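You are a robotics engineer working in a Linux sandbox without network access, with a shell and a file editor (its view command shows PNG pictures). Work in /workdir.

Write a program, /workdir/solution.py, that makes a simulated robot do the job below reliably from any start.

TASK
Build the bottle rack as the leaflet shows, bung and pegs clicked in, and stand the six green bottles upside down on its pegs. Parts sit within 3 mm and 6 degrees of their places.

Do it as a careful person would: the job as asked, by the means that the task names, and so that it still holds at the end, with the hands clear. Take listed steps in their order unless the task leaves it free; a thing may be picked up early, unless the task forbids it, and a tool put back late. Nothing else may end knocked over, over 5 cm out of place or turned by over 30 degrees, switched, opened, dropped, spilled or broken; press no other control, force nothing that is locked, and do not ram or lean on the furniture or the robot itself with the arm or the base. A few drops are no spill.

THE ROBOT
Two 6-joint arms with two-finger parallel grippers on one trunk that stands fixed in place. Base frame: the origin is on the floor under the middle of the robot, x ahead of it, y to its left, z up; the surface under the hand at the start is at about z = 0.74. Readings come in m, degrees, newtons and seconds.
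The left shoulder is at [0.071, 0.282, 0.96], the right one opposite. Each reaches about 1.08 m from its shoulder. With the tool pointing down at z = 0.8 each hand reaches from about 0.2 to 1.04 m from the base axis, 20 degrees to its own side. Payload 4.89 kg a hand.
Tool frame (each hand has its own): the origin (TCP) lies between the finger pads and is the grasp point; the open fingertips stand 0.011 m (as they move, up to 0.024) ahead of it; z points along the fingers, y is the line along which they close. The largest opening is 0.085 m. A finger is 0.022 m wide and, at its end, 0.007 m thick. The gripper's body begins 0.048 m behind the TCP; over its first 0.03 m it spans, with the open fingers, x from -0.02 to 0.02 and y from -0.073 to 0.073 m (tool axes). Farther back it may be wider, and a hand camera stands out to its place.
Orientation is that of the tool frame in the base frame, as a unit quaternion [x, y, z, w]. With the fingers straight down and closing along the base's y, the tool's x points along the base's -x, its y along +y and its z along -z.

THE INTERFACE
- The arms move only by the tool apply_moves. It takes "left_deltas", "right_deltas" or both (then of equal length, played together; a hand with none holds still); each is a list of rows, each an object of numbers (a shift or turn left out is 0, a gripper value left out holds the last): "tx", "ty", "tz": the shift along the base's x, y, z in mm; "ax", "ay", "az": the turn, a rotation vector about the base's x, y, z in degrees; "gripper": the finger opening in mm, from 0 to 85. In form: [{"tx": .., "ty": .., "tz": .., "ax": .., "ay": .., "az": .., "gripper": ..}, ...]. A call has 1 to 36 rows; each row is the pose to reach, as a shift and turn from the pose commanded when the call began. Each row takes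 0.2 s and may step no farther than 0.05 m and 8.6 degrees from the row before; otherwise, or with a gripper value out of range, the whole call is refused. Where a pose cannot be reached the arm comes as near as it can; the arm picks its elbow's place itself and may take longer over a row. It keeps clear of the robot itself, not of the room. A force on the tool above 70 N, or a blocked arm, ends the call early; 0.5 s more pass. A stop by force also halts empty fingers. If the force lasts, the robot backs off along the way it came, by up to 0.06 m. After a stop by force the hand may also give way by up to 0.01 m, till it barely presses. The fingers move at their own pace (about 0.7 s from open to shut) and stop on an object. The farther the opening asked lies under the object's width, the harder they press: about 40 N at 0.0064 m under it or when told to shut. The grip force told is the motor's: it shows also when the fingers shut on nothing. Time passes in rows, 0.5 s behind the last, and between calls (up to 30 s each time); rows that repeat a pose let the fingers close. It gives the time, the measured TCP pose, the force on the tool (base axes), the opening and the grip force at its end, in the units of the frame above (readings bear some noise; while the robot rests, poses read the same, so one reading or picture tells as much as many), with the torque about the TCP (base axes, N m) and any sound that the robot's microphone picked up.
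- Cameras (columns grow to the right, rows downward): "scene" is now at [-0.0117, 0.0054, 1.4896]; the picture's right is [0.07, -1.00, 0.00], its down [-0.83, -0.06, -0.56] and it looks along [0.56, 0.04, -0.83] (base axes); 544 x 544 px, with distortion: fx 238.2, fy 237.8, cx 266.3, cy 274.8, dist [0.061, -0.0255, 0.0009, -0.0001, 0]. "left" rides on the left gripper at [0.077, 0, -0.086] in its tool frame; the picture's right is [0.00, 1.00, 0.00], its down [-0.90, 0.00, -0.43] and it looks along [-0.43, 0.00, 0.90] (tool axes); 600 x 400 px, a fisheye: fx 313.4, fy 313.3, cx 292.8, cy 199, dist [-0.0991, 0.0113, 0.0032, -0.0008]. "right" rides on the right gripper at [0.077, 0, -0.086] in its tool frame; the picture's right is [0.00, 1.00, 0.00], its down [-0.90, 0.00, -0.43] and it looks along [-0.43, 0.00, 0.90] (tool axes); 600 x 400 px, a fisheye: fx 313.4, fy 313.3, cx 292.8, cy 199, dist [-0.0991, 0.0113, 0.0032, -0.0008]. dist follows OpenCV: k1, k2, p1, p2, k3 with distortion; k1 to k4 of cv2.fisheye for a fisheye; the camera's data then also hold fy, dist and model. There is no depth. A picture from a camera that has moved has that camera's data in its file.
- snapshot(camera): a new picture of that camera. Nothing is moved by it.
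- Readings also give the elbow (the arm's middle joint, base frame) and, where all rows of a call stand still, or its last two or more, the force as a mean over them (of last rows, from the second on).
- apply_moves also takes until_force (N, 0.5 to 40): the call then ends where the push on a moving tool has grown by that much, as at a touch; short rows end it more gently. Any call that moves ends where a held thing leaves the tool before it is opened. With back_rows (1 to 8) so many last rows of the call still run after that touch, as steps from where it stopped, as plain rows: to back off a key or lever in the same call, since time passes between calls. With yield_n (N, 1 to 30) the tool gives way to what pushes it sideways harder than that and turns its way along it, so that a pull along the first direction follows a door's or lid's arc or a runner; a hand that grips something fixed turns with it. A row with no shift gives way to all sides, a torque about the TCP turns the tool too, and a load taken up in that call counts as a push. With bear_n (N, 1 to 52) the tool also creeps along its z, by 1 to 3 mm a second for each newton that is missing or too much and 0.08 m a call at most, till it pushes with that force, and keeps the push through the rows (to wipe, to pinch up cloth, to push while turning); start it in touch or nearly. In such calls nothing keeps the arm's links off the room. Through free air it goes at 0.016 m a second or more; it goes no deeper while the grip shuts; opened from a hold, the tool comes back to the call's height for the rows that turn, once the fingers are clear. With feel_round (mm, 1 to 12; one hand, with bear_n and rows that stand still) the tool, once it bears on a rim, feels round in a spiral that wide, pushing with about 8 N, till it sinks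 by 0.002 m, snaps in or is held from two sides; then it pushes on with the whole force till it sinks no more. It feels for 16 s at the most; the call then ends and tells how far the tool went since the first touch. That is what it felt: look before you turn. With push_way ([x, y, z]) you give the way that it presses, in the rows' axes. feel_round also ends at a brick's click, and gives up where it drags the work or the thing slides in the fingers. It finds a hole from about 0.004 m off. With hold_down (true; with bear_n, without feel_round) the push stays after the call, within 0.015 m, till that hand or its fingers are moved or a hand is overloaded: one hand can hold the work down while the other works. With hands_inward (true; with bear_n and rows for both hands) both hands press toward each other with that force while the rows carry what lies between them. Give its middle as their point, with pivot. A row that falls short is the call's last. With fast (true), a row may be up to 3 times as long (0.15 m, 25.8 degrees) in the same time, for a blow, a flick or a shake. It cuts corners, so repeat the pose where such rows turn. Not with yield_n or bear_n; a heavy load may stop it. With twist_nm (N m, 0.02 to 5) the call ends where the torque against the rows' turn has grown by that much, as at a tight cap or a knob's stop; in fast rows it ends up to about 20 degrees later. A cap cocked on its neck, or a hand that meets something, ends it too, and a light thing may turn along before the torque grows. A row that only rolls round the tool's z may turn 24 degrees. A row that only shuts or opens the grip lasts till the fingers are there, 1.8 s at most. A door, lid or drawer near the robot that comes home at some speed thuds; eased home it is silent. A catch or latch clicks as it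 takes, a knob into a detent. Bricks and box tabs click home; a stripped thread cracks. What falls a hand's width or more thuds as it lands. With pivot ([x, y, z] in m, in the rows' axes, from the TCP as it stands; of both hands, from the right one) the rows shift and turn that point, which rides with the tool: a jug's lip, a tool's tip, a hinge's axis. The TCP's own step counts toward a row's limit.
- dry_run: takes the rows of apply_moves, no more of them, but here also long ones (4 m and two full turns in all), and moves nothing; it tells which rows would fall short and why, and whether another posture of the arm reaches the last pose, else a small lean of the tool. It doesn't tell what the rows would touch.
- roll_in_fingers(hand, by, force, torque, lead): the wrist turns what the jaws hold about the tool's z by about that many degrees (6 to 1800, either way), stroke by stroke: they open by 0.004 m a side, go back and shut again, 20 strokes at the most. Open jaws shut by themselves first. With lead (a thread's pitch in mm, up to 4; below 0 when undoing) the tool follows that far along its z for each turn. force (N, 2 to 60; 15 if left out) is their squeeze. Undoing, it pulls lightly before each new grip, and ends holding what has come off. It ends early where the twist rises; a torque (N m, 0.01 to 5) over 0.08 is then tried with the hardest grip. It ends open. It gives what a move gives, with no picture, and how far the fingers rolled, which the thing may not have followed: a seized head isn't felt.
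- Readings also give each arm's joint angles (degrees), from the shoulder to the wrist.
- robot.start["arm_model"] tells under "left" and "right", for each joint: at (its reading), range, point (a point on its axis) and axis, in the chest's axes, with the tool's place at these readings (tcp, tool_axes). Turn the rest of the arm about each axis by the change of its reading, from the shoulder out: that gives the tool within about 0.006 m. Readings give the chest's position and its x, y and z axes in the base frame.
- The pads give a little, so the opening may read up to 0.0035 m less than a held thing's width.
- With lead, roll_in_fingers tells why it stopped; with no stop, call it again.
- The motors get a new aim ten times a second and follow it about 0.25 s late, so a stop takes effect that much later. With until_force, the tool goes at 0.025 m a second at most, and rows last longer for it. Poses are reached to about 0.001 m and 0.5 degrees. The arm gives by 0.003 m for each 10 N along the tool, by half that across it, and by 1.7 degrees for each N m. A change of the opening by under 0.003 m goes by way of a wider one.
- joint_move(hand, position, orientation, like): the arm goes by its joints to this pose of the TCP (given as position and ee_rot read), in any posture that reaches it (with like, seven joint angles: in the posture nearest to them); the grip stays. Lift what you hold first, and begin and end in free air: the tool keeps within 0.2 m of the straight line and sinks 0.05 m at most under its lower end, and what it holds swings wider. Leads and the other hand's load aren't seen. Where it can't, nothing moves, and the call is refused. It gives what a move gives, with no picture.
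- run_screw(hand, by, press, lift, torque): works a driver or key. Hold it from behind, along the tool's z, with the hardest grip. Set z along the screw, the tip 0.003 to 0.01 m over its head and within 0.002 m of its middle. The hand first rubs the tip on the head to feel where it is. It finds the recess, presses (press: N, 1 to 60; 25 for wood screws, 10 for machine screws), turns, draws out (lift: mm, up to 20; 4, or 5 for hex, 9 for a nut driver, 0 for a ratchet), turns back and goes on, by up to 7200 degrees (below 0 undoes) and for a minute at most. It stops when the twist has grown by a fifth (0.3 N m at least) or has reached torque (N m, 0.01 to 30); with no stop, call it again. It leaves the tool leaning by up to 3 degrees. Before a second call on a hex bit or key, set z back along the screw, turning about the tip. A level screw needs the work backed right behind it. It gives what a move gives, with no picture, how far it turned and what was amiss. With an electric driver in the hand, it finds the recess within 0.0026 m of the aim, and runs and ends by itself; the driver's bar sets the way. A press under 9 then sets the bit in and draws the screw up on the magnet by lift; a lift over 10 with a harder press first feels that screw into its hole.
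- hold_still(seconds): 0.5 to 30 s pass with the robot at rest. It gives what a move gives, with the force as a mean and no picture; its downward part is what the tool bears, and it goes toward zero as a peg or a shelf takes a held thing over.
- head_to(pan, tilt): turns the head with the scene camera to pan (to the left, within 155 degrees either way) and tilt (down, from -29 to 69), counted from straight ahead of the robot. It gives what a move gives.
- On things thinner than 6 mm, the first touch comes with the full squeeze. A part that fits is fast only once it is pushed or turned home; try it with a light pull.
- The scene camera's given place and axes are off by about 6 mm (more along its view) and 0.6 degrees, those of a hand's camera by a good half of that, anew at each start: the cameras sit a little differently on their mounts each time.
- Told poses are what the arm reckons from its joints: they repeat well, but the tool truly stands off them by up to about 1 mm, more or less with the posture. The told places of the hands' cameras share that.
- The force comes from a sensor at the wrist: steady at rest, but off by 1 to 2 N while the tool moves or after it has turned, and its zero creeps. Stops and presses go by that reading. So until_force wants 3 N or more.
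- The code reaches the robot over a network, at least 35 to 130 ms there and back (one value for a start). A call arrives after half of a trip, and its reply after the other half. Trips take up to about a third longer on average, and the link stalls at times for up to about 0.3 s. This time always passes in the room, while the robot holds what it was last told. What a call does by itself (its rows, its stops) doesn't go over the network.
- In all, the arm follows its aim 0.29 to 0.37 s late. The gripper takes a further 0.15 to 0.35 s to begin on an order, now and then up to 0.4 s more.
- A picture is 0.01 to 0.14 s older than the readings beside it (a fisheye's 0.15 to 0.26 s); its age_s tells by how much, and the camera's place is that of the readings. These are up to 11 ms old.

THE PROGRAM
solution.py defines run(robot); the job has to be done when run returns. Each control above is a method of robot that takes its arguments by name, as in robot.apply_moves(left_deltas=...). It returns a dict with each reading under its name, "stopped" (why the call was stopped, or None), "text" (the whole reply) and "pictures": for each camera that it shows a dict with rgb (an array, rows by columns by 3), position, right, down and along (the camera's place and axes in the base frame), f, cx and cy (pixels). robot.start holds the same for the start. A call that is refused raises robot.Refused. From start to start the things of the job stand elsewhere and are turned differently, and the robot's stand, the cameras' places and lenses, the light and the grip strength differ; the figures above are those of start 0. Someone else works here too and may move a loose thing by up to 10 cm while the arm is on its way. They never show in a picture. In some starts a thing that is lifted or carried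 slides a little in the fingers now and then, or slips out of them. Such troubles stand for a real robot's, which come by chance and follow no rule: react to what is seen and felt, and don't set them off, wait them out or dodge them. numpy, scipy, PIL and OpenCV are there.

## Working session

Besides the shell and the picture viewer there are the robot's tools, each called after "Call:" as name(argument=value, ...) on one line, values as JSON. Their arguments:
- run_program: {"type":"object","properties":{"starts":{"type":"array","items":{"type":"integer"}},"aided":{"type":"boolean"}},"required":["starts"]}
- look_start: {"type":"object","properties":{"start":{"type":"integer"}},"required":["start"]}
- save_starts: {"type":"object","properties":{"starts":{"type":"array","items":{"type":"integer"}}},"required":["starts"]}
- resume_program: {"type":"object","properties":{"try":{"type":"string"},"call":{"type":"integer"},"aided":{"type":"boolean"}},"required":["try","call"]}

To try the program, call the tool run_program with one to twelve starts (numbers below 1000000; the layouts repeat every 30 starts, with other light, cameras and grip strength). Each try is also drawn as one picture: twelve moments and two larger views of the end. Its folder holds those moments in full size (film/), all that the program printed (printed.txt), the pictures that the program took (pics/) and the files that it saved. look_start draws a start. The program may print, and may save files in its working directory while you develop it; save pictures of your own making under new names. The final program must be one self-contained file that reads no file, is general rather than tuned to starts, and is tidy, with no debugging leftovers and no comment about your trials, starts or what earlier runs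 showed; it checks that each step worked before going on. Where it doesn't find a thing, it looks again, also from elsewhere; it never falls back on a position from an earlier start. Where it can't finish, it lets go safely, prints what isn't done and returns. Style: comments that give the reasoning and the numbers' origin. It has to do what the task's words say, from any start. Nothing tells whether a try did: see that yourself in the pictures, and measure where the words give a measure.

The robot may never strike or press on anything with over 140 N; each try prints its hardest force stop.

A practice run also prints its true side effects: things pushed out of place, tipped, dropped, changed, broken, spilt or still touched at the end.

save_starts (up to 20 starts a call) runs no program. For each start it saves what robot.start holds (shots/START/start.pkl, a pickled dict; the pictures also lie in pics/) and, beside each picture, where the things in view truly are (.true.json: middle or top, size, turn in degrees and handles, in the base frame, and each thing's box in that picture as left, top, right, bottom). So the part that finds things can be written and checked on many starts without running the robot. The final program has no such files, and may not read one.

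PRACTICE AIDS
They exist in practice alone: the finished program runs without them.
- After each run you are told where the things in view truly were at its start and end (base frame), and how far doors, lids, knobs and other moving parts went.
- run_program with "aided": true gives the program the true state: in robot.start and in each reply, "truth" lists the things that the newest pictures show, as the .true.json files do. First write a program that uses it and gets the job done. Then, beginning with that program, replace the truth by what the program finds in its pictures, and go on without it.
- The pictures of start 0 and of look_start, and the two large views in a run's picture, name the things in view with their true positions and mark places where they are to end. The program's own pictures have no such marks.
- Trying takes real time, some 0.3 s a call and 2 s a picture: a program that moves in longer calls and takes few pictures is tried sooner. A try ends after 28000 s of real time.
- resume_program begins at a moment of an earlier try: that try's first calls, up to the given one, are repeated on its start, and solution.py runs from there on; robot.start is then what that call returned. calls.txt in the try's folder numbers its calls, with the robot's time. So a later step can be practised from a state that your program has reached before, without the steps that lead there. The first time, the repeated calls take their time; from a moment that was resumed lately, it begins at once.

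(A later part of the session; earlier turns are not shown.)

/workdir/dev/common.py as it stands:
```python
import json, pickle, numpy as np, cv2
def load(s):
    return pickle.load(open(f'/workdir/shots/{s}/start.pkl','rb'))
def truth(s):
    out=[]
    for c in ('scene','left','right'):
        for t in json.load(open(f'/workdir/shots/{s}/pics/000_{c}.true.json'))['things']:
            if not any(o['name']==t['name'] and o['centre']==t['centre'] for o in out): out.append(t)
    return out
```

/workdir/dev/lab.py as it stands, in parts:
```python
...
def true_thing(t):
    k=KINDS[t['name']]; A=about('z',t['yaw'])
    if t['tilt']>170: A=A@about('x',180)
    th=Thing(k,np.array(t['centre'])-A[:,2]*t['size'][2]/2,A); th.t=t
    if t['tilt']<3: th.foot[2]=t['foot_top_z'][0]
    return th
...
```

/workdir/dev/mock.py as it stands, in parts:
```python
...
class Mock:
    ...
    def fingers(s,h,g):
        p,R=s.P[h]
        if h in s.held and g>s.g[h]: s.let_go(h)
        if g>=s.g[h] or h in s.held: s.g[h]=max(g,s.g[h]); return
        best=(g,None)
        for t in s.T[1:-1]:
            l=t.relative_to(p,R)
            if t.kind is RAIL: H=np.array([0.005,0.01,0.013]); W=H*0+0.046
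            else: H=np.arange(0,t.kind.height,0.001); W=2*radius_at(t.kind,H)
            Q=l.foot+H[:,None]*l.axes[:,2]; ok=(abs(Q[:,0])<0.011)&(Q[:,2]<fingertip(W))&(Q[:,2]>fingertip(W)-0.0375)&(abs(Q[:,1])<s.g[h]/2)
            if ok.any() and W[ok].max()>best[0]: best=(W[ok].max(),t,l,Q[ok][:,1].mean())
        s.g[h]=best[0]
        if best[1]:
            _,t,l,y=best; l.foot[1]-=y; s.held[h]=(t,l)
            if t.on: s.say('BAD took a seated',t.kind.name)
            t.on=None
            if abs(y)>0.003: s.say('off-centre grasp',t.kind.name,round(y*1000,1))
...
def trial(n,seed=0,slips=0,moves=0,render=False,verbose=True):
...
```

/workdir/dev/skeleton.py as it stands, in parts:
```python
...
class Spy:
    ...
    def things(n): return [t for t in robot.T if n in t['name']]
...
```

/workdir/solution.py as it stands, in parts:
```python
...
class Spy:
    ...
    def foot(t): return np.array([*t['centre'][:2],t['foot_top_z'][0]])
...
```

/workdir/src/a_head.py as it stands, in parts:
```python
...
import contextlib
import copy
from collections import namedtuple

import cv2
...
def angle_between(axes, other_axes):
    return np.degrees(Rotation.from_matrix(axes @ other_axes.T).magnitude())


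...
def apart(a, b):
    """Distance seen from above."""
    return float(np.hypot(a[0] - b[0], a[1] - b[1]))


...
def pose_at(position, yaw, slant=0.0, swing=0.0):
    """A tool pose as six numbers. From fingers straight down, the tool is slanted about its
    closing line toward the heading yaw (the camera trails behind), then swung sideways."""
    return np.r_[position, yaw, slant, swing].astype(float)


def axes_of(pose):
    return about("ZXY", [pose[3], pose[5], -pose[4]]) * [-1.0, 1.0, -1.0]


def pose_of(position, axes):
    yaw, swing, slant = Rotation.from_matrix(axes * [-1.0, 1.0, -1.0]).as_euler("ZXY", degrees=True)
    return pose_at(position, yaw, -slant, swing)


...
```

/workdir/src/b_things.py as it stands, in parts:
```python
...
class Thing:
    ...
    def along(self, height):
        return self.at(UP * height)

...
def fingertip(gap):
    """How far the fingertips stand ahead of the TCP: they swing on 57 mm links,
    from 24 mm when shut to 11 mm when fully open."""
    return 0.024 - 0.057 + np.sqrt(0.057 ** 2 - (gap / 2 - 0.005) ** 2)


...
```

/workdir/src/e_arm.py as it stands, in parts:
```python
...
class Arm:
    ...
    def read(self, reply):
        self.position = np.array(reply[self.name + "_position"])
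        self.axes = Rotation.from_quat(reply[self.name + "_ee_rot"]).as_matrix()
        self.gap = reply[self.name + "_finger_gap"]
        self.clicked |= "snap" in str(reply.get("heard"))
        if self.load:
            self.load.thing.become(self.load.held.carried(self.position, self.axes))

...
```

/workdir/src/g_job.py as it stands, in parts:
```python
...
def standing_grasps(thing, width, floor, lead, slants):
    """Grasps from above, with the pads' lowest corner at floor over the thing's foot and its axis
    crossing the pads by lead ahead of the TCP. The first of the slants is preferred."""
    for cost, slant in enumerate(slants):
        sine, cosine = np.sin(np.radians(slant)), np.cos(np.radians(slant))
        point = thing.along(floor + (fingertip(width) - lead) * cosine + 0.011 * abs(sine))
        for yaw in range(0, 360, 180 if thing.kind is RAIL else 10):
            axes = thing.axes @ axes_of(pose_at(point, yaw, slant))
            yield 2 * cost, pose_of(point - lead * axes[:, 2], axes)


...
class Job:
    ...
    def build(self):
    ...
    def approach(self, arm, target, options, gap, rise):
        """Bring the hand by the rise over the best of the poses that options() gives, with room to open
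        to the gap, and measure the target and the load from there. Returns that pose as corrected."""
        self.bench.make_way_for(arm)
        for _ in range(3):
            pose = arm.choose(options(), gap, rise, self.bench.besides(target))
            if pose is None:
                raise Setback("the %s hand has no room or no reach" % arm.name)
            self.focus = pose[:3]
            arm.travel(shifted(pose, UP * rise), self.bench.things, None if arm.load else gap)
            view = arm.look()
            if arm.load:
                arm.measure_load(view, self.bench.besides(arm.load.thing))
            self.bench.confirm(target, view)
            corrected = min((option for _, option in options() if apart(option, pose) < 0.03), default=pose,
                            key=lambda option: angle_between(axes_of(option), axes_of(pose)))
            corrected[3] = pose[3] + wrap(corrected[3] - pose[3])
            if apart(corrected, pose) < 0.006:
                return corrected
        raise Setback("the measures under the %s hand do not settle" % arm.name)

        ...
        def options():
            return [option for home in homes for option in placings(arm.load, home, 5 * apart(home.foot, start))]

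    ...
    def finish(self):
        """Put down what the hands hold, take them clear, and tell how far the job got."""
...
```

```bash
cd /workdir && sed -n 1,200p dev/skeleton.py | grep -n "Spy" ; grep -n -A45 "^class Spy" dev/skeleton.py; cat dev/lab.py
```

```text
5:class Spy:
34:    robot=Spy(robot)
5:class Spy:
6-    """logs unexplained movement of things"""
7-    def __init__(s,robot):
8-        s.r=robot; s.start=robot.start; s.Refused=robot.Refused; s.n=0; s.last=robot.start
9-        s.T=[dict(t) for t in robot.start['truth'] if 'tray' not in t['name']]; s.held={}; s.rel={}
10-    def __getattr__(s,k):
11-        def f(**kw):
12-            r=getattr(s.r,k)(**kw); s.n+=1; prev=s.last
13-            if 'left_position' in r: s.last=r
14-            from scipy.optimize import linear_sum_assignment
15-            for name in set(t['name'] for t in s.T):
16-                old=[t for t in s.T if t['name']==name]; new=[t for t in r['truth'] if t['name']==name]
17-                if not new: continue
18-                C=np.array([[np.linalg.norm(np.array(a['centre'])-b['centre'])**0.5 for b in new] for a in old])
19-                for i,j in zip(*linear_sum_assignment(C)):
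20-                    d=np.array(new[j]['centre'])-old[i]['centre']
21-                    if np.linalg.norm(d)>0.006 and not any(old[i] is v for v in s.held.values()):
22-                        print('  !MOVED call',s.n,r.get('time_s'),name,old[i]['centre'],'by',d.round(3),'yaw',old[i]['yaw'],new[j]['yaw'],'tilt',new[j]['tilt'],'hands',prev['left_position'],prev['right_position'],'->',s.last['left_position'],s.last['right_position'])
23-                    old[i].update(new[j])
24-            if 'left_position' in r:
25-              for h,t in s.held.items():
26-                R=Rotation.from_quat(r[h+'_ee_rot']).as_matrix(); rel=R.T@(np.array(t['centre'])-r[h+'_position'])
27-                if h in s.rel and np.linalg.norm(rel-s.rel[h])>0.0022: print('  !SLID call',s.n,r['time_s'],h,t['name'],'tool',((rel-s.rel[h])*1000).round(1),'world',(R@(rel-s.rel[h])*1000).round(1),'tilt',t['tilt'],'at',t['centre'],'gap',r[h+'_finger_gap'],'tcp',prev[h+'_position'],r[h+'_position'])
28-                s.rel[h]=rel
29-            ex=[l for l in r['text'].split('\n') if not l.startswith(('left_','right_','chest','head','time_s','stops so','pictures','heard: snap')) and 'joints allow' not in l and 'as was asked' not in l]
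30-            if ex and k!='snapshot': print('  !TEXT call',s.n,ex)
31-            return r
32-        return f
33-def run(robot):
34-    robot=Spy(robot)
35-    L,R=Arm(robot,'left'),Arm(robot,'right')
36-    def things(n): return [t for t in robot.T if n in t['name']]
37-    def foot(t): return np.array([*t['centre'][:2],t['foot_top_z'][0]])
38-    def snap(arm,tag):
39-        n=arm if isinstance(arm,str) else arm.name
40-        r=robot.snapshot(camera=n); p=dict(r['pictures'][n]); p['png']=cv2.imencode('.png',p.pop('rgb'))[1]
41-        pickle.dump(dict(p,truth=robot.T,held=robot.held,hand=n,arms={a.name:(a.position,a.axes,a.gap) for a in(L,R)}),open('%03d_%s.pkl'%(robot.n,tag),'wb'))
42-    pan=things('drip')[0]
43-    def panpt(x,y,z): return foot(pan)+about('z',pan['yaw'])@[x,y,z]
44-    def obst(skip=None):
45-        o=[]
46-        for t in robot.T:
47-            if t is skip or any(t is v for v in robot.held.values()): continue
48-            x,y,z=foot(t); top=t['foot_top_z'][1]
49-            if 'beer' in t['name']: o+=[(x,y,x,y,0.028,z+0.105),(x,y,x,y,0.014 if t['tilt']<20 else 0.028,top)]
50-            if 'e peg' in t['name']: o+=[(x,y,x,y,0.008,top)]
import sys,glob,pickle,time; sys.path.insert(0,'/workdir/dev')
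for _f in sorted(glob.glob('/workdir/src/*.py')): exec(compile(open(_f).read(),_f,'exec'))
np.set_printoptions(precision=2,suppress=True,linewidth=200)
KINDS={'drip pan':PAN,'peg rail':RAIL,'drain bung':BUNG,'bottle peg':PEG,'stubby beer bottle':BOTTLE}
def true_thing(t):
    k=KINDS[t['name']]; A=about('z',t['yaw'])
    if t['tilt']>170: A=A@about('x',180)
    th=Thing(k,np.array(t['centre'])-A[:,2]*t['size'][2]/2,A); th.t=t
    if t['tilt']<3: th.foot[2]=t['foot_top_z'][0]
    return th
def views(run,pat,mounts=None):
    out=[]
    for f in sorted(glob.glob(f'/workdir/runs/{run}/{pat}.pkl')):
        d=pickle.load(open(f,'rb'))
        if d['hand']=='scene': continue
        d['rgb']=cv2.imdecode(d['png'],1); p,A,g=d['arms'][d['hand']]
        v=View(d,p,A,g); v.d=d; v.name=f.split('/')[-1][:-4]; v.side=d['hand']; v.gap=g
        v.truth=[true_thing(t) for t in d['truth'] if t['name'] in KINDS]
        v.held={h:[x for x in v.truth if x.t is t][0] for h,t in d.get('held',{}).items()}
        if mounts: v.calibrate(mounts[v.side])
        out.append(v)
    return out
def draw(v,things,z=2,crop=None,hand=True,gam=0.7):
    im=cv2.resize((255*(v.d['rgb'][:,:,::-1]/255.)**gam).astype(np.uint8),None,fx=z,fy=z,interpolation=cv2.INTER_CUBIC)
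    for pieces,c in [([t.at(p) for p in t.kind.pieces],(0,255,255)) for t in things]+([(v.hand,(255,0,255))] if hand else []):
        for p in pieces:
            for u in v.project(v.rim(p)[0]): cv2.circle(im,tuple(np.int32((u+.5)*z)),1 if z>2 else 0,c,-1)
    if crop is not None:
        u=np.int32(v.project(crop[0])*z); w,h=crop[1:]; im=cv2.getRectSubPix(im,(w,h),(float(np.clip(u[0],0,im.shape[1]-1)),float(np.clip(u[1],0,im.shape[0]-1))))
    cv2.putText(im,v.name,(3,12),0,0.4,(255,255,0)); return im
def show(T,cols):
    H=max(t.shape[0] for t in T); W=max(t.shape[1] for t in T)
    T=[cv2.copyMakeBorder(t,0,H-t.shape[0]+2,0,W-t.shape[1]+2,0) for t in T]
    while len(T)%cols: T.append(T[0]*0)
    cv2.imwrite('/workdir/view/v.png',np.vstack([np.hstack(T[i:i+cols]) for i in range(0,len(T),cols)]))
RUNS=['014_start0','015_start1','015_start9','015_start14','015_start19']
def start_views(s):
    import common
    st=common.load(s); out=[]
    for h in('left','right'):
        d=st['pictures'][h]; v=View(d,np.array(st[h+'_position']),Rotation.from_quat(st[h+'_ee_rot']).as_matrix(),st[h+'_finger_gap'])
        v.d=d; v.name=f'{s} {h}'; v.side=h; v.truth=[true_thing(t) for t in common.truth(s)]; v.gap=st[h+'_finger_gap']; out.append(v)
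    return out
def mounts(run): return {s:Thing(PADS,*p) for s,p in pickle.load(open('/tmp/mounts.pkl','rb'))[run].items()}
def err(f,T):
    t=min((t for t in T if t.kind is f.kind),key=lambda t:apart(t.middle,f.middle))
    return np.r_[(f.middle-t.middle)*1000,wrap(f.yaw-t.yaw,180) if f.kind not in ROUND else f.tilt-t.t['tilt'],f.match*100,f.seen]
AREA=(0.25,-0.72,1.15,0.72)
```

```bash
cd /workdir && cat src/*.py > solution.py && (OMP_NUM_THREADS=1 python dev/mock.py "starts=range(0,15)" > /tmp/m0.txt 2>&1 & OMP_NUM_THREADS=1 python dev/mock.py "starts=range(15,30)" > /tmp/m1.txt 2>&1; wait); cat /tmp/m0.txt /tmp/m1.txt | cut -c1-220
```

```text
0 0 OK  bad 0 time 606 calls 293 pics 58 cpu 14 minroom 0.0031 peg 46
1 0 OK  bad 0 time 634 calls 320 pics 63 cpu 14 minroom 0.0147 rail 28
      92 let go peg drop 0.000 -> [ 0.56 -0.43  0.78] tilt 0 yaw -80
      119 let go peg drop 0.000 -> [ 0.44 -0.38  0.78] tilt 0 yaw 71
2 0 OK  bad 0 time 608 calls 298 pics 59 cpu 13 minroom 0.0151 rail 28
3 0 OK  bad 0 time 585 calls 288 pics 57 cpu 14 minroom 0.0145 rail 28
4 0 OK  bad 0 time 611 calls 298 pics 59 cpu 16 minroom 0.0209 bottle 131
5 0 OK  bad 0 time 615 calls 299 pics 59 cpu 16 minroom 0.0146 rail 28
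      98 let go peg drop 0.000 -> [ 0.47 -0.02  0.78] tilt 0 yaw -16
6 0 OK  bad 0 time 663 calls 320 pics 63 cpu 17 minroom 0.0045 peg 46
      108 let go peg drop 0.000 -> [ 0.88 -0.22  0.78] tilt 0 yaw 97
      124 let go peg drop 0.000 -> [ 0.65 -0.28  0.78] tilt 0 yaw 145
7 0 OK  bad 0 time 621 calls 303 pics 60 cpu 15 minroom 0.0013 peg 46
8 0 OK  bad 0 time 574 calls 283 pics 56 cpu 13 minroom 0.0141 leaflet 75
9 0 OK  bad 0 time 631 calls 314 pics 62 cpu 15 minroom 0.0146 rail 28
      108 let go peg drop 0.000 -> [ 0.35 -0.12  0.78] tilt 0 yaw -99
10 0 OK  bad 0 time 642 calls 315 pics 62 cpu 15 minroom 0.0144 rail 28
      92 let go peg drop 0.000 -> [ 0.93 -0.33  0.78] tilt 0 yaw 142
      119 let go peg drop 0.000 -> [ 0.65 -0.4   0.78] tilt 0 yaw -135
11 0 OK  bad 0 time 565 calls 283 pics 56 cpu 13 minroom 0.0142 rail 28
12 0 OK  bad 0 time 602 calls 294 pics 58 cpu 15 minroom 0.0055 peg 46
      98 let go peg drop 0.000 -> [ 0.45 -0.07  0.78] tilt 0 yaw -158
13 0 OK  bad 0 time 651 calls 325 pics 64 cpu 15 minroom 0.0144 rail 28
      97 let go peg drop 0.000 -> [ 0.42 -0.16  0.78] tilt 0 yaw -2
      124 let go peg drop 0.000 -> [ 0.58 -0.46  0.78] tilt 0 yaw 116
14 0 OK  bad 0 time 605 calls 299 pics 59 cpu 15 minroom 0.0143 rail 28
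      103 let go peg drop 0.000 -> [ 0.66 -0.3   0.78] tilt 0 yaw 72
15 0 OK  bad 0 time 596 calls 298 pics 59 cpu 13 minroom 0.0015 peg 46
16 0 OK  bad 0 time 614 calls 298 pics 59 cpu 15 minroom 0.0145 rail 28
17 0 OK  bad 0 time 650 calls 319 pics 63 cpu 15 minroom 0.0147 rail 28
      102 let go peg drop 0.000 -> [0.49 0.1  0.78] tilt 0 yaw -87
18 0 OK  bad 0 time 632 calls 324 pics 64 cpu 14 minroom 0.0151 rail 28
      113 let go peg drop 0.000 -> [ 0.56 -0.11  0.78] tilt 0 yaw -134
19 0 OK  bad 0 time 634 calls 319 pics 63 cpu 15 minroom 0.014 leaflet 142
      108 let go peg drop 0.000 -> [ 0.68 -0.2   0.78] tilt 0 yaw 140
20 0 OK  bad 0 time 646 calls 314 pics 62 cpu 15 minroom 0.0142 rail 28
      108 let go peg drop 0.000 -> [ 0.53 -0.12  0.78] tilt 0 yaw 30
21 0 OK  bad 0 time 600 calls 293 pics 58 cpu 15 minroom 0.015 rail 28
22 0 OK  bad 0 time 590 calls 288 pics 57 cpu 13 minroom 0.0141 rail 28
23 0 OK  bad 0 time 630 calls 309 pics 61 cpu 14 minroom 0.0152 rail 28
      103 let go peg drop 0.000 -> [ 0.67 -0.45  0.78] tilt 0 yaw -65
24 0 OK  bad 0 time 607 calls 298 pics 59 cpu 15 minroom 0.0146 rail 28
25 0 OK  bad 0 time 644 calls 314 pics 62 cpu 15 minroom 0.0014 leaflet 64
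      103 let go peg drop 0.000 -> [ 0.72 -0.38  0.78] tilt 0 yaw -91
26 0 OK  bad 0 time 662 calls 325 pics 64 cpu 18 minroom 0.0145 rail 28
      108 let go peg drop 0.000 -> [ 0.58 -0.21  0.78] tilt 0 yaw 52
      124 let go peg drop 0.000 -> [ 0.55 -0.34  0.78] tilt 0 yaw -62
27 0 OK  bad 0 time 651 calls 319 pics 63 cpu 15 minroom 0.0151 rail 28
      113 let go peg drop 0.000 -> [ 0.56 -0.19  0.78] tilt 0 yaw 170
28 0 OK  bad 0 time 650 calls 319 pics 63 cpu 15 minroom 0.015 rail 28
      108 let go peg drop 0.000 -> [0.44 0.02 0.78] tilt 0 yaw 89
29 0 OK  bad 0 time 599 calls 293 pics 58 cpu 13 minroom 0.0142 rail 28
```

```bash
cd /workdir && cat > dev/spy.py <<'EOF'


# ---- dev only ----
import pickle, sys
class Spy:
    def __init__(s, robot):
        s.r = robot; s.start = robot.start; s.Refused = robot.Refused; s.n = 0; s.job = None
        s.f = open('log.pkl', 'wb'); s.dump('start', {}, robot.start); s.hook = None
    def dump(s, k, kw, r):
        r = dict(r); P = {}
        for c, p in r.get('pictures', {}).items():
            p = dict(p); p['png'] = cv2.imencode('.png', p.pop('rgb'))[1]; P[c] = p
        r['pictures'] = P if k in ('snapshot', 'start') else {}
        f = sys._getframe(2); stack = []
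        while f and f.f_code.co_name != 'run': stack.append(f.f_code.co_name); f = f.f_back
        b = [(t.kind.name, t.foot, t.axes) for t in s.job.bench.things] if s.job else []
        pads = {a.name: (a.pads.foot, a.pads.axes, a.pads.match) for a in s.job.arms} if s.job else {}
        loads = {a.name: s.job.bench.things.index(a.load.thing) for a in s.job.arms if a.load and a.load.thing in s.job.bench.things} if s.job else {}
        pickle.dump(dict(n=s.n, call=k, kw=kw, reply=r, stack=stack[::-1], belief=b, pads=pads, loads=loads), s.f); s.f.flush()
        return stack
    def __getattr__(s, k):
        def f(**kw):
            if s.hook: kw = s.hook(s, k, kw) or kw
            r = getattr(s.r, k)(**kw); s.n += 1
            s.dump(k, kw, r)
            return r
        return f
_print = print
def run(robot):
    global print
    spy = Spy(robot)
    print = lambda *a: _print(spy.n, *a)
    spy.hook = globals().get('HOOK')
    spy.job = job = Job(spy)
    job.build()
    job.finish()
EOF
cat > /tmp/t.py <<'EOF'
exec(open('/workdir/dev/mock.py').read().split("if __name__")[0])
import warnings; warnings.filterwarnings('ignore')
old=Mock.check
def check(s,h,p0,R0):
    m=s.minroom; r=old(s,h,p0,R0)
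    if s.minroom!=m and s.minroom[0]<0.008:
        print(s.minroom,pose_of(*s.P[h]).round(3),[f.name for f in traceback.extract_stack()][4:-2])
    return r
Mock.check=check
for n in (7,15,25): trial(n)
EOF
OMP_NUM_THREADS=1 python /tmp/t.py
```

```text
7 0 OK  bad 0 time 621 calls 303 pics 60 cpu 16 minroom 0.0013 peg 46
      46 >> (np.float64(0.0065), 'peg', 46) [  0.7   -0.22   0.8   -1.   -15.     0.  ] ['advance', 'fetch', 'lower', 'move', 'play']
      46 >> (np.float64(0.0042), 'peg', 46) [  0.7   -0.22   0.8   -1.   -15.     0.  ] ['advance', 'fetch', 'lower', 'move', 'play']
      46 >> (np.float64(0.0026), 'peg', 46) [  0.7   -0.22   0.79  -1.   -15.     0.  ] ['advance', 'fetch', 'lower', 'move', 'play']
      46 >> (np.float64(0.0016), 'peg', 46) [  0.7   -0.22   0.79  -1.   -15.     0.  ] ['advance', 'fetch', 'lower', 'move', 'play']
      46 >> (np.float64(0.0014), 'peg', 46) [  0.7   -0.22   0.78  -1.   -15.     0.  ] ['advance', 'fetch', 'lower', 'move', 'play']
      46 >> (np.float64(0.0013), 'peg', 46) [  0.7   -0.22   0.77  -1.   -15.     0.  ] ['advance', 'fetch', 'lower', 'move', 'play']
15 0 OK  bad 0 time 596 calls 298 pics 59 cpu 14 minroom 0.0015 peg 46
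      46 >> (np.float64(0.0065), 'peg', 46) [  0.69  -0.27   0.8    0.   -15.     0.  ] ['advance', 'fetch', 'lower', 'move', 'play']
      46 >> (np.float64(0.0043), 'peg', 46) [  0.69  -0.27   0.8    0.   -15.     0.  ] ['advance', 'fetch', 'lower', 'move', 'play']
      46 >> (np.float64(0.0027), 'peg', 46) [  0.69  -0.27   0.79   0.   -15.     0.  ] ['advance', 'fetch', 'lower', 'move', 'play']
      46 >> (np.float64(0.0018), 'peg', 46) [  0.69  -0.27   0.79   0.   -15.     0.  ] ['advance', 'fetch', 'lower', 'move', 'play']
      46 >> (np.float64(0.0016), 'peg', 46) [  0.69  -0.27   0.78   0.   -15.     0.  ] ['advance', 'fetch', 'lower', 'move', 'play']
      46 >> (np.float64(0.0015), 'peg', 46) [  0.69  -0.27   0.77   0.   -15.     0.  ] ['advance', 'fetch', 'lower', 'move', 'play']
25 0 OK  bad 0 time 644 calls 314 pics 62 cpu 15 minroom 0.0014 leaflet 64
      62 >> (np.float64(0.0069), 'leaflet', 62) [ 0.94 -0.23  1.01 60.   25.    0.  ] ['advance', 'fetch', 'approach', 'travel', 'play']
      62 >> (np.float64(0.0033), 'leaflet', 62) [ 0.94 -0.23  0.9  60.   25.    0.  ] ['advance', 'fetch', 'approach', 'travel', 'play']
      62 >> (np.float64(0.0027), 'leaflet', 62) [ 0.94 -0.23  0.86 60.   25.    0.  ] ['advance', 'fetch', 'approach', 'travel', 'play']
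      64 >> (np.float64(0.0017), 'leaflet', 64) [ 0.94 -0.23  0.86 60.   25.    0.  ] ['advance', 'fetch', 'lower', 'move', 'play']
      64 >> (np.float64(0.0014), 'leaflet', 64) [ 0.94 -0.23  0.86 60.   25.    0.  ] ['advance', 'fetch', 'lower', 'move', 'play']
      103 let go peg drop 0.000 -> [ 0.72 -0.38  0.78] tilt 0 yaw -91
```

```bash
cd /workdir && python - <<'EOF'
p='src/g_job.py'; s=open(p).read()
s=s.replace('''    crossing the pads by lead ahead of the TCP. The first of the slants is preferred."""
    for cost, slant in enumerate(slants):
        sine, cosine = np.sin(np.radians(slant)), np.cos(np.radians(slant))
        point = thing.along(floor + (fingertip(width) - lead) * cosine + 0.011 * abs(sine))
        for yaw in range(0, 360, 180 if thing.kind is RAIL else 10):
            axes = thing.axes @ axes_of(pose_at(point, yaw, slant))
            yield 2 * cost, pose_of(point - lead * axes[:, 2], axes)
''','''    crossing the pads by lead ahead of the TCP. The first of the slants is preferred. A rail may be
    taken a little off its middle, to keep the knuckles from a neighbour."""
    yaws, shifts = ((0, 180), (0, 0.03, -0.03)) if thing.kind is RAIL else (range(0, 360, 10), (0,))
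    for slant, yaw, shift in itertools.product(slants, yaws, shifts):
        sine, cosine = np.sin(np.radians(slant)), np.cos(np.radians(slant))
        point = thing.at((shift, 0, floor + (fingertip(width) - lead) * cosine + 0.011 * abs(sine)))
        axes = thing.axes @ axes_of(pose_at(point, yaw, slant))
        yield 2 * slants.index(slant) + 50 * abs(shift), pose_of(point - lead * axes[:, 2], axes)
''')
s=s.replace('''            corrected = min((option for _, option in options() if apart(option, pose) < 0.03), default=pose,
                            key=lambda option: angle_between(axes_of(option), axes_of(pose)))
''','''            corrected = min((option for _, option in options()), default=pose, key=lambda option:
                            angle_between(axes_of(option), axes_of(pose)) + 1000 * apart(option, pose))
''')
open(p,'w').write(s)
p='src/a_head.py'; s=open(p).read()
s=s.replace("import copy\n","import copy\nimport itertools\n"); open(p,'w').write(s)
EOF
sed -i 's/for n in (7,15,25)/for n in (0,6,7,12,15)/' /tmp/t.py; OMP_NUM_THREADS=1 python /tmp/t.py | cut -c1-150
python - <<'EOF'
exec(open('/workdir/dev/lab.py').read())
import common
for n in range(30):
    T=[true_thing(t) for t in common.truth(n)]
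    out=[]
    for r in T:
        if r.kind is RAIL:
            for t in T:
                l=(t.foot-r.foot)@r.axes
                if t.kind in (PEG,BOTTLE) and abs(l[0])<0.08 and abs(l[1])<0.1: out.append((t.kind.name,*(l[:2]*1000).round()))
    if out: print(n,[(a,int(b),int(c)) for a,b,c in out])
EOF
```

```text
0 0 FAIL bad 0 time 222 calls 132 pics 43 cpu 5 minroom 0.0151 rail 28
      47 >> Setback: the right hand missed a rail.
      59 >> Setback: the right hand missed a rail.
      71 >> Setback: the right hand missed a rail.
      83 >> Setback: the right hand missed a rail.
      95 >> Setback: the right hand missed a rail.
      107 >> Setback: the right hand missed a rail.
      119 >> Setback: the right hand missed a rail.
      131 >> Setback: the right hand missed a rail.
      132 >> Not done: the second rail, the first row of pegs, the second row of pegs, the first row of bottles, the second row of bottles.
6 0 FAIL bad 0 time 224 calls 132 pics 43 cpu 4 minroom 0.0116 rail 28
      47 >> Setback: the right hand missed a rail.
      59 >> Setback: the right hand missed a rail.
      71 >> Setback: the right hand missed a rail.
      83 >> Setback: the right hand missed a rail.
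      95 >> Setback: the right hand missed a rail.
      107 >> Setback: the right hand missed a rail.
      119 >> Setback: the right hand missed a rail.
      131 >> Setback: the right hand missed a rail.
      132 >> Not done: the second rail, the first row of pegs, the second row of pegs, the first row of bottles, the second row of bottles.
7 0 FAIL bad 0 time 221 calls 132 pics 43 cpu 5 minroom 0.0031 peg 82
      46 >> (np.float64(0.0067), 'peg', 46) [ 0.72 -0.22  0.79 -1.   -0.    0.  ] ['advance', 'fetch', 'lower', 'move', 'play']
      46 >> (np.float64(0.0061), 'peg', 46) [ 0.72 -0.22  0.79 -1.   -0.    0.  ] ['advance', 'fetch', 'lower', 'move', 'play']
      46 >> (np.float64(0.0051), 'peg', 46) [ 0.72 -0.22  0.78 -1.   -0.    0.  ] ['advance', 'fetch', 'lower', 'move', 'play']
      46 >> (np.float64(0.0031), 'peg', 46) [ 0.72 -0.22  0.77 -1.   -0.    0.  ] ['advance', 'fetch', 'lower', 'move', 'play']
      47 >> Setback: the right hand missed a rail.
      59 >> Setback: the right hand missed a rail.
      71 >> Setback: the right hand missed a rail.
      82 >> (np.float64(0.0031), 'peg', 82) [ 0.72 -0.22  0.77 -1.   -0.    0.  ] ['advance', 'fetch', 'lower', 'move', 'play']
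      83 >> Setback: the right hand missed a rail.
      95 >> Setback: the right hand missed a rail.
      107 >> Setback: the right hand missed a rail.
      119 >> Setback: the right hand missed a rail.
      131 >> Setback: the right hand missed a rail.
      132 >> Not done: the second rail, the first row of pegs, the second row of pegs, the first row of bottles, the second row of bottles.
12 0 FAIL bad 0 time 222 calls 132 pics 43 cpu 4 minroom 0.0145 rail 28
      47 >> Setback: the right hand missed a rail.
      59 >> Setback: the right hand missed a rail.
      71 >> Setback: the right hand missed a rail.
      83 >> Setback: the right hand missed a rail.
      95 >> Setback: the right hand missed a rail.
      107 >> Setback: the right hand missed a rail.
      119 >> Setback: the right hand missed a rail.
      131 >> Setback: the right hand missed a rail.
      132 >> Not done: the second rail, the first row of pegs, the second row of pegs, the first row of bottles, the second row of bottles.
15 0 FAIL bad 0 time 217 calls 132 pics 43 cpu 3 minroom 0.0141 peg 70
      47 >> Setback: the right hand missed a rail.
      59 >> Setback: the right hand missed a rail.
      71 >> Setback: the right hand missed a rail.
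      83 >> Setback: the right hand missed a rail.
      95 >> Setback: the right hand missed a rail.
      107 >> Setback: the right hand missed a rail.
      119 >> Setback: the right hand missed a rail.
      131 >> Setback: the right hand missed a rail.
      132 >> Not done: the second rail, the first row of pegs, the second row of pegs, the first row of bottles, the second row of bottles.
0 [('peg', 15, -54), ('peg', 77, -78)]
2 [('peg', -70, -71), ('peg', 72, -62)]
6 [('peg', 15, 56)]
7 [('peg', -9, -59), ('peg', 50, -68)]
8 [('peg', -34, -68)]
10 [('peg', -32, -76)]
12 [('peg', 8, -66)]
13 [('peg', 49, -90), ('peg', -22, -86)]
14 [('peg', 22, -73)]
15 [('peg', -6, -63)]
18 [('peg', 22, 89)]
19 [('peg', 17, -83), ('peg', -71, -83)]
20 [('peg', -44, -95)]
22 [('peg', -59, -85)]
24 [('peg', 75, -58)]
29 [('peg', -50, -98)]
```

```bash
cd /workdir && python - <<'EOF'
p='src/g_job.py'; s=open(p).read()
s=s.replace("(0, 0.03, -0.03)) if","(0, 0.02, -0.02, 0.04, -0.04)) if")
open(p,'w').write(s)
p='dev/mock.py'; s=open(p).read()
s=s.replace("ok=(abs(Q[:,0])<0.011)&","ok=(abs(Q[:,0])<(0.1 if t.kind is RAIL else 0.011))&")
s=s.replace("            if t.kind is RAIL: H=np","            o=-l.axes[:,0]*l.foot[0]/l.axes[0,0] if t.kind is RAIL and abs(l.foot[0])<0.1 else 0\n            if t.kind is RAIL: H=np").replace("Q=l.foot+H[:,None]","Q=l.foot+o+H[:,None]")
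open(p,'w').write(s)
EOF
OMP_NUM_THREADS=1 python /tmp/t.py | cut -c1-150; cat src/*.py dev/spy.py > solution.py
```

```text
0 0 OK  bad 0 time 593 calls 288 pics 57 cpu 13 minroom 0.0151 rail 28
6 0 OK  bad 0 time 662 calls 320 pics 63 cpu 15 minroom 0.0116 rail 28
      108 let go peg drop 0.000 -> [ 0.88 -0.22  0.78] tilt 0 yaw 97
      124 let go peg drop 0.000 -> [ 0.65 -0.28  0.78] tilt 0 yaw 145
7 0 OK  bad 0 time 621 calls 303 pics 60 cpu 14 minroom 0.007 peg 46
      46 >> (np.float64(0.0079), 'peg', 46) [ 0.71 -0.22  0.79 -1.   -0.    0.  ] ['advance', 'fetch', 'lower', 'move', 'play']
      46 >> (np.float64(0.007), 'peg', 46) [ 0.71 -0.22  0.77 -1.   -0.    0.  ] ['advance', 'fetch', 'lower', 'move', 'play']
12 0 OK  bad 0 time 627 calls 309 pics 61 cpu 12 minroom 0.0145 rail 28
      98 let go peg drop 0.000 -> [ 0.45 -0.07  0.78] tilt 0 yaw -158
15 0 OK  bad 0 time 595 calls 293 pics 58 cpu 12 minroom 0.0154 rail 28
```

```bash
cd /workdir && (OMP_NUM_THREADS=1 nice -n 19 nohup python dev/mock.py "starts=range(30)" slips=2 seed=1 > /tmp/m2.txt 2>&1 &) ; (nohup sh -c 'for i in $(seq 200); do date; free -m | head -2 | tail -1; ps aux --sort=-rss | head -8 | cut -c1-150; sleep 20; done' > /tmp/mem.txt 2>&1 &); echo ok
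```

```text
ok
```

Call:
run_program(starts=[0,3,7,10,13,25], aided=true)

```text
start 0: the program ran to its end; ended at 693 s after 299 calls; force stops 0; side effects: none; picture: runs/016_start0/film.png
truly, at the start (base frame, m): drip pan middle [0.735, 0.105, 0.749], turned -87.0 degrees; peg rail middle [0.735, -0.148, 0.755], turned 0.0 degrees; peg rail middle [0.735, -0.224, 0.755], turned 0.0 degrees; stubby beer bottle middle [0.627, 0.515, 0.819], turned -136.0 degrees; stubby beer bottle middle [0.69, 0.388, 0.819], turned 70.0 degrees; stubby beer bottle middle [0.729, 0.473, 0.819], turned 88.0 degrees; stubby beer bottle middle [0.564, 0.149, 0.815], turned 95.0 degrees; stubby beer bottle middle [0.609, 0.412, 0.819], turned -87.0 degrees; stubby beer bottle middle [0.818, 0.357, 0.819], turned 39.0 degrees; drain bung middle [0.657, -0.31, 0.756], turned 167.0 degrees; bottle peg middle [1.011, -0.22, 0.78], turned 38.0 degrees; bottle peg middle [0.707, -0.418, 0.78], turned 144.0 degrees; bottle peg middle [0.75, -0.278, 0.784], turned -164.0 degrees; bottle peg middle [0.812, -0.302, 0.784], turned 178.0 degrees; bottle peg middle [0.903, -0.03, 0.78], turned 91.0 degrees; bottle peg middle [1.007, -0.316, 0.78], turned -93.0 degrees
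truly, at the end (base frame, m): drip pan middle [0.736, 0.106, 0.749], turned -87.0 degrees; peg rail middle [0.788, 0.109, 0.755], turned 93.0 degrees; peg rail middle [0.683, 0.104, 0.755], turned -87.0 degrees; stubby beer bottle middle [0.688, 0.011, 0.846], turned 8.0 degrees; stubby beer bottle middle [0.791, 0.017, 0.846], turned 162.0 degrees; stubby beer bottle middle [0.683, 0.103, 0.846], turned 145.0 degrees; stubby beer bottle middle [0.783, 0.201, 0.846], turned 98.0 degrees; stubby beer bottle middle [0.678, 0.195, 0.846], turned -71.0 degrees; stubby beer bottle middle [0.787, 0.108, 0.846], turned -167.0 degrees; bottle peg middle [0.679, 0.196, 0.798], turned 82.0 degrees; bottle peg middle [0.683, 0.104, 0.798], turned 167.0 degrees; bottle peg middle [0.784, 0.201, 0.798], turned -151.0 degrees; bottle peg middle [0.792, 0.017, 0.798], turned -169.0 degrees; bottle peg middle [0.788, 0.109, 0.798], turned 104.0 degrees; bottle peg middle [0.688, 0.012, 0.798], turned -82.0 degrees
299 The rack is built and holds the six bottles.

start 3: the program ran to its end; ended at 777 s after 340 calls; force stops 0; side effects: none; picture: runs/016_start3/film.png
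truly, at the start (base frame, m): drip pan middle [0.628, -0.084, 0.749], turned -94.0 degrees; peg rail middle [0.585, -0.298, 0.755], turned 0.0 degrees; peg rail middle [0.585, -0.374, 0.755], turned 0.0 degrees; stubby beer bottle middle [0.443, 0.076, 0.815], turned 25.0 degrees; stubby beer bottle middle [0.47, 0.242, 0.819], turned -106.0 degrees; stubby beer bottle middle [0.54, 0.352, 0.819], turned -167.0 degrees; stubby beer bottle middle [0.414, -0.063, 0.815], turned -88.0 degrees; stubby beer bottle middle [0.449, 0.351, 0.819], turned -63.0 degrees; stubby beer bottle middle [0.621, 0.204, 0.819], turned -108.0 degrees; drain bung middle [0.806, -0.317, 0.752], turned -41.0 degrees; bottle peg middle [0.474, -0.568, 0.78], turned -180.0 degrees; bottle peg middle [0.434, -0.165, 0.78], turned 49.0 degrees; bottle peg middle [0.549, -0.494, 0.784], turned 21.0 degrees; bottle peg middle [0.637, -0.56, 0.78], turned 137.0 degrees; bottle peg middle [0.819, -0.432, 0.78], turned -149.0 degrees; bottle peg middle [0.908, -0.415, 0.78], turned 11.0 degrees
truly, at the end (base frame, m): drip pan middle [0.629, -0.084, 0.749], turned -94.0 degrees; peg rail middle [0.68, -0.088, 0.755], turned 86.0 degrees; peg rail middle [0.576, -0.081, 0.755], turned 86.0 degrees; stubby beer bottle middle [0.679, -0.089, 0.846], turned -179.0 degrees; stubby beer bottle middle [0.581, 0.011, 0.846], turned -67.0 degrees; stubby beer bottle middle [0.575, -0.082, 0.846], turned 33.0 degrees; stubby beer bottle middle [0.685, 0.003, 0.846], turned -106.0 degrees; stubby beer bottle middle [0.569, -0.174, 0.846], turned -90.0 degrees; stubby beer bottle middle [0.673, -0.181, 0.846], turned -35.0 degrees; drain bung middle [0.625, -0.13, 0.757], turned -23.0 degrees; bottle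 peg middle [0.57, -0.173, 0.798], turned -154.0 degrees; bottle peg middle [0.68, -0.088, 0.798], turned 45.0 degrees; bottle peg middle [0.686, 0.004, 0.798], turned 38.0 degrees; bottle peg middle [0.674, -0.18, 0.798], turned 153.0 degrees; bottle peg middle [0.576, -0.081, 0.798], turned -143.0 degrees; bottle peg middle [0.582, 0.011, 0.798], turned 28.0 degrees
340 The rack is built and holds the six bottles.

start 7: the program ran to its end; ended at 726 s after 322 calls; force stops 0; side effects: none; picture: runs/016_start7/film.png
truly, at the start (base frame, m): drip pan middle [0.702, 0.083, 0.749], turned -83.0 degrees; peg rail middle [0.697, -0.145, 0.755], turned -1.0 degrees; peg rail middle [0.695, -0.221, 0.755], turned -1.0 degrees; stubby beer bottle middle [0.556, 0.456, 0.819], turned -157.0 degrees; stubby beer bottle middle [0.604, 0.332, 0.819], turned 33.0 degrees; stubby beer bottle middle [0.658, 0.432, 0.819], turned -87.0 degrees; stubby beer bottle middle [0.523, 0.197, 0.815], turned -148.0 degrees; stubby beer bottle middle [0.753, 0.406, 0.819], turned -136.0 degrees; stubby beer bottle middle [0.758, 0.326, 0.819], turned -87.0 degrees; drain bung middle [0.743, -0.343, 0.756], turned -8.0 degrees; bottle peg middle [0.557, -0.412, 0.78], turned -115.0 degrees; bottle peg middle [0.655, -0.342, 0.784], turned -67.0 degrees; bottle peg middle [0.497, -0.333, 0.78], turned 58.0 degrees; bottle peg middle [0.685, -0.28, 0.784], turned 179.0 degrees; bottle peg middle [0.689, -0.406, 0.78], turned -161.0 degrees; bottle peg middle [0.744, -0.29, 0.784], turned 103.0 degrees
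truly, at the end (base frame, m): drip pan middle [0.703, 0.082, 0.749], turned -83.0 degrees; peg rail middle [0.755, 0.088, 0.755], turned 97.0 degrees; peg rail middle [0.651, 0.076, 0.755], turned 97.0 degrees; stubby beer bottle middle [0.662, -0.016, 0.846], turned 35.0 degrees; stubby beer bottle middle [0.765, -0.004, 0.846], turned -156.0 degrees; stubby beer bottle middle [0.651, 0.075, 0.846], turned -41.0 degrees; stubby beer bottle middle [0.744, 0.18, 0.846], turned -25.0 degrees; stubby beer bottle middle [0.639, 0.167, 0.846], turned -17.0 degrees; stubby beer bottle middle [0.754, 0.088, 0.846], turned 7.0 degrees; drain bung middle [0.709, 0.037, 0.757], turned -61.0 degrees; bottle peg middle [0.663, -0.015, 0.798], turned -108.0 degrees; bottle peg middle [0.755, 0.088, 0.798], turned -50.0 degrees; bottle peg middle [0.64, 0.167, 0.798], turned 75.0 degrees; bottle peg middle [0.766, -0.003, 0.798], turned 166.0 degrees; bottle peg middle [0.651, 0.076, 0.798], turned -134.0 degrees; bottle peg middle [0.744, 0.18, 0.798], turned 114.0 degrees
135 Setback: the right hand's load slipped out.
322 The rack is built and holds the six bottles.

start 10: the program ran to its end; ended at 411 s after 156 calls; force stops 0; side effects: none; picture: runs/016_start10/film.png
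truly, at the start (base frame, m): drip pan middle [0.732, -0.024, 0.749], turned -91.0 degrees; peg rail middle [0.685, -0.248, 0.755], turned 0.0 degrees; peg rail middle [0.685, -0.324, 0.755], turned 0.0 degrees; stubby beer bottle middle [0.813, 0.391, 0.819], turned 100.0 degrees; stubby beer bottle middle [0.6, 0.273, 0.819], turned 52.0 degrees; stubby beer bottle middle [0.658, 0.401, 0.819], turned 75.0 degrees; stubby beer bottle middle [0.563, -0.065, 0.815], turned 160.0 degrees; stubby beer bottle middle [0.526, 0.071, 0.815], turned -115.0 degrees; stubby beer bottle middle [0.78, 0.209, 0.819], turned 23.0 degrees; drain bung middle [0.898, -0.39, 0.752], turned 77.0 degrees; bottle peg middle [0.653, -0.4, 0.784], turned -100.0 degrees; bottle peg middle [0.58, -0.486, 0.78], turned 93.0 degrees; bottle peg middle [0.68, -0.532, 0.78], turned 57.0 degrees; bottle peg middle [0.581, -0.146, 0.78], turned -23.0 degrees; bottle peg middle [0.932, -0.328, 0.78], turned 142.0 degrees; bottle peg middle [0.574, -0.423, 0.784], turned 175.0 degrees
truly, at the end (base frame, m): drip pan middle [0.728, -0.036, 0.749], turned -91.0 degrees; peg rail middle [0.809, -0.106, 0.76], turned 92.0 degrees; peg rail middle [0.688, -0.326, 0.755], turned 0.0 degrees; stubby beer bottle middle [0.813, 0.391, 0.819], turned 100.0 degrees; stubby beer bottle middle [0.6, 0.273, 0.819], turned 52.0 degrees; stubby beer bottle middle [0.658, 0.401, 0.819], turned 75.0 degrees; stubby beer bottle middle [0.563, -0.065, 0.815], turned 160.0 degrees; stubby beer bottle middle [0.526, 0.071, 0.815], turned -115.0 degrees; stubby beer bottle middle [0.78, 0.209, 0.819], turned 23.0 degrees; drain bung middle [0.727, -0.082, 0.757], turned 77.0 degrees; bottle peg middle [0.653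, -0.4, 0.784], turned -100.0 degrees; bottle peg middle [0.58, -0.486, 0.78], turned 93.0 degrees; bottle peg middle [0.68, -0.532, 0.78], turned 57.0 degrees; bottle peg middle [0.581, -0.146, 0.78], turned -23.0 degrees; bottle peg middle [0.932, -0.328, 0.78], turned 142.0 degrees; bottle peg middle [0.574, -0.423, 0.784], turned 175.0 degrees
29 Setback: no bung that fits is within sight and reach.
44 Setback: a pan is not where it was seen.
66 Setback: the right hand's load slipped out.
100 Setback: something is in the way of a rail.
109 Setback: the right hand has no room or no reach.
118 Setback: the right hand has no room or no reach.
125 Setback: the pan is not in sight.
133 Setback: the right hand has no room or no reach.
141 Setback: the right hand has no room or no reach.
149 Setback: the right hand has no room or no reach.
156 Not done: the first rail, the second rail, the first row of pegs, the second row of pegs, the first row of bottles, the second row of bottles.

start 13: the program ran to its end; ended at 764 s after 348 calls; force stops 0; side effects: none; picture: runs/016_start13/film.png
truly, at the start (base frame, m): drip pan middle [0.589, -0.067, 0.749], turned -96.0 degrees; peg rail middle [0.535, -0.298, 0.755], turned 0.0 degrees; peg rail middle [0.535, -0.374, 0.755], turned 0.0 degrees; stubby beer bottle middle [0.405, 0.357, 0.819], turned 133.0 degrees; stubby beer bottle middle [0.387, 0.013, 0.815], turned -174.0 degrees; stubby beer bottle middle [0.4, 0.254, 0.819], turned -163.0 degrees; stubby beer bottle middle [0.522, 0.174, 0.819], turned 164.0 degrees; stubby beer bottle middle [0.629, 0.276, 0.819], turned -128.0 degrees; stubby beer bottle middle [0.616, 0.177, 0.819], turned 25.0 degrees; drain bung middle [0.763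, -0.526, 0.752], turned -141.0 degrees; bottle peg middle [0.355, -0.254, 0.78], turned -62.0 degrees; bottle peg middle [0.584, -0.464, 0.784], turned -61.0 degrees; bottle peg middle [0.513, -0.46, 0.784], turned 116.0 degrees; bottle peg middle [0.423, -0.164, 0.78], turned -54.0 degrees; bottle peg middle [0.804, -0.406, 0.78], turned -71.0 degrees; bottle peg middle [0.678, -0.488, 0.784], turned -55.0 degrees
truly, at the end (base frame, m): drip pan middle [0.589, -0.066, 0.749], turned -96.0 degrees; peg rail middle [0.64, -0.071, 0.755], turned 84.0 degrees; peg rail middle [0.536, -0.061, 0.755], turned 84.0 degrees; stubby beer bottle middle [0.527, -0.153, 0.846], turned 38.0 degrees; stubby beer bottle middle [0.649, 0.02, 0.846], turned -22.0 degrees; stubby beer bottle middle [0.535, -0.062, 0.846], turned 37.0 degrees; stubby beer bottle middle [0.63, -0.163, 0.846], turned 51.0 degrees; stubby beer bottle middle [0.545, 0.03, 0.846], turned -37.0 degrees; stubby beer bottle middle [0.639, -0.072, 0.846], turned -170.0 degrees; drain bung middle [0.584, -0.112, 0.757], turned -127.0 degrees; bottle peg middle [0.526, -0.153, 0.798], turned -9.0 degrees; bottle peg middle [0.64, -0.071, 0.798], turned -47.0 degrees; bottle peg middle [0.65, 0.02, 0.798], turned 130.0 degrees; bottle peg middle [0.631, -0.163, 0.798], turned -60.0 degrees; bottle peg middle [0.536, -0.061, 0.798], turned -63.0 degrees; bottle peg middle [0.546, 0.03, 0.798], turned -30.0 degrees
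348 The rack is built and holds the six bottles.

start 25: the program ran to its end; ended at 733 s after 317 calls; force stops 0; side effects: none; picture: runs/016_start25/film.png
truly, at the start (base frame, m): drip pan middle [0.701, 0.043, 0.749], turned -96.0 degrees; peg rail middle [0.684, -0.195, 0.755], turned 4.0 degrees; peg rail middle [0.66, -0.266, 0.755], turned 2.0 degrees; stubby beer bottle middle [0.53, 0.161, 0.815], turned -28.0 degrees; stubby beer bottle middle [0.703, 0.309, 0.819], turned 79.0 degrees; stubby beer bottle middle [0.665, 0.444, 0.819], turned -14.0 degrees; stubby beer bottle middle [0.526, 0.069, 0.815], turned 64.0 degrees; stubby beer bottle middle [0.792, 0.434, 0.819], turned -65.0 degrees; stubby beer bottle middle [0.804, 0.331, 0.819], turned 57.0 degrees; drain bung middle [0.753, -0.485, 0.752], turned 56.0 degrees; bottle peg middle [0.942, -0.234, 0.78], turned -165.0 degrees; bottle peg middle [0.716, -0.379, 0.784], turned 149.0 degrees; bottle peg middle [0.684, -0.495, 0.78], turned 93.0 degrees; bottle peg middle [0.554, -0.507, 0.78], turned 42.0 degrees; bottle peg middle [0.872, -0.408, 0.78], turned 157.0 degrees; bottle peg middle [0.888, -0.342, 0.78], turned -131.0 degrees
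truly, at the end (base frame, m): drip pan middle [0.702, 0.042, 0.749], turned -96.0 degrees; peg rail middle [0.754, 0.037, 0.755], turned 84.0 degrees; peg rail middle [0.65, 0.048, 0.755], turned 84.0 degrees; stubby beer bottle middle [0.753, 0.037, 0.846], turned -118.0 degrees; stubby beer bottle middle [0.745, -0.056, 0.846], turned 149.0 degrees; stubby beer bottle middle [0.641, -0.045, 0.846], turned -121.0 degrees; stubby beer bottle middle [0.762, 0.128, 0.846], turned 111.0 degrees; stubby beer bottle middle [0.649, 0.048, 0.846], turned -70.0 degrees; stubby beer bottle middle [0.66, 0.138, 0.846], turned 151.0 degrees; drain bung middle [0.697, -0.004, 0.757], turned 70.0 degrees; bottle peg middle [0.745, -0.055, 0.798], turned -158.0 degrees; bottle peg middle [0.754, 0.037, 0.798], turned 163.0 degrees; bottle peg middle [0.659, 0.139, 0.798], turned 158.0 degrees; bottle peg middle [0.641, -0.044, 0.798], turned 67.0 degrees; bottle peg middle [0.65, 0.048, 0.798], turned 172.0 degrees; bottle peg middle [0.763, 0.128, 0.798], turned -76.0 degrees
44 Setback: a rail has not gone down between its ribs.
317 The rack is built and holds the six bottles.
```

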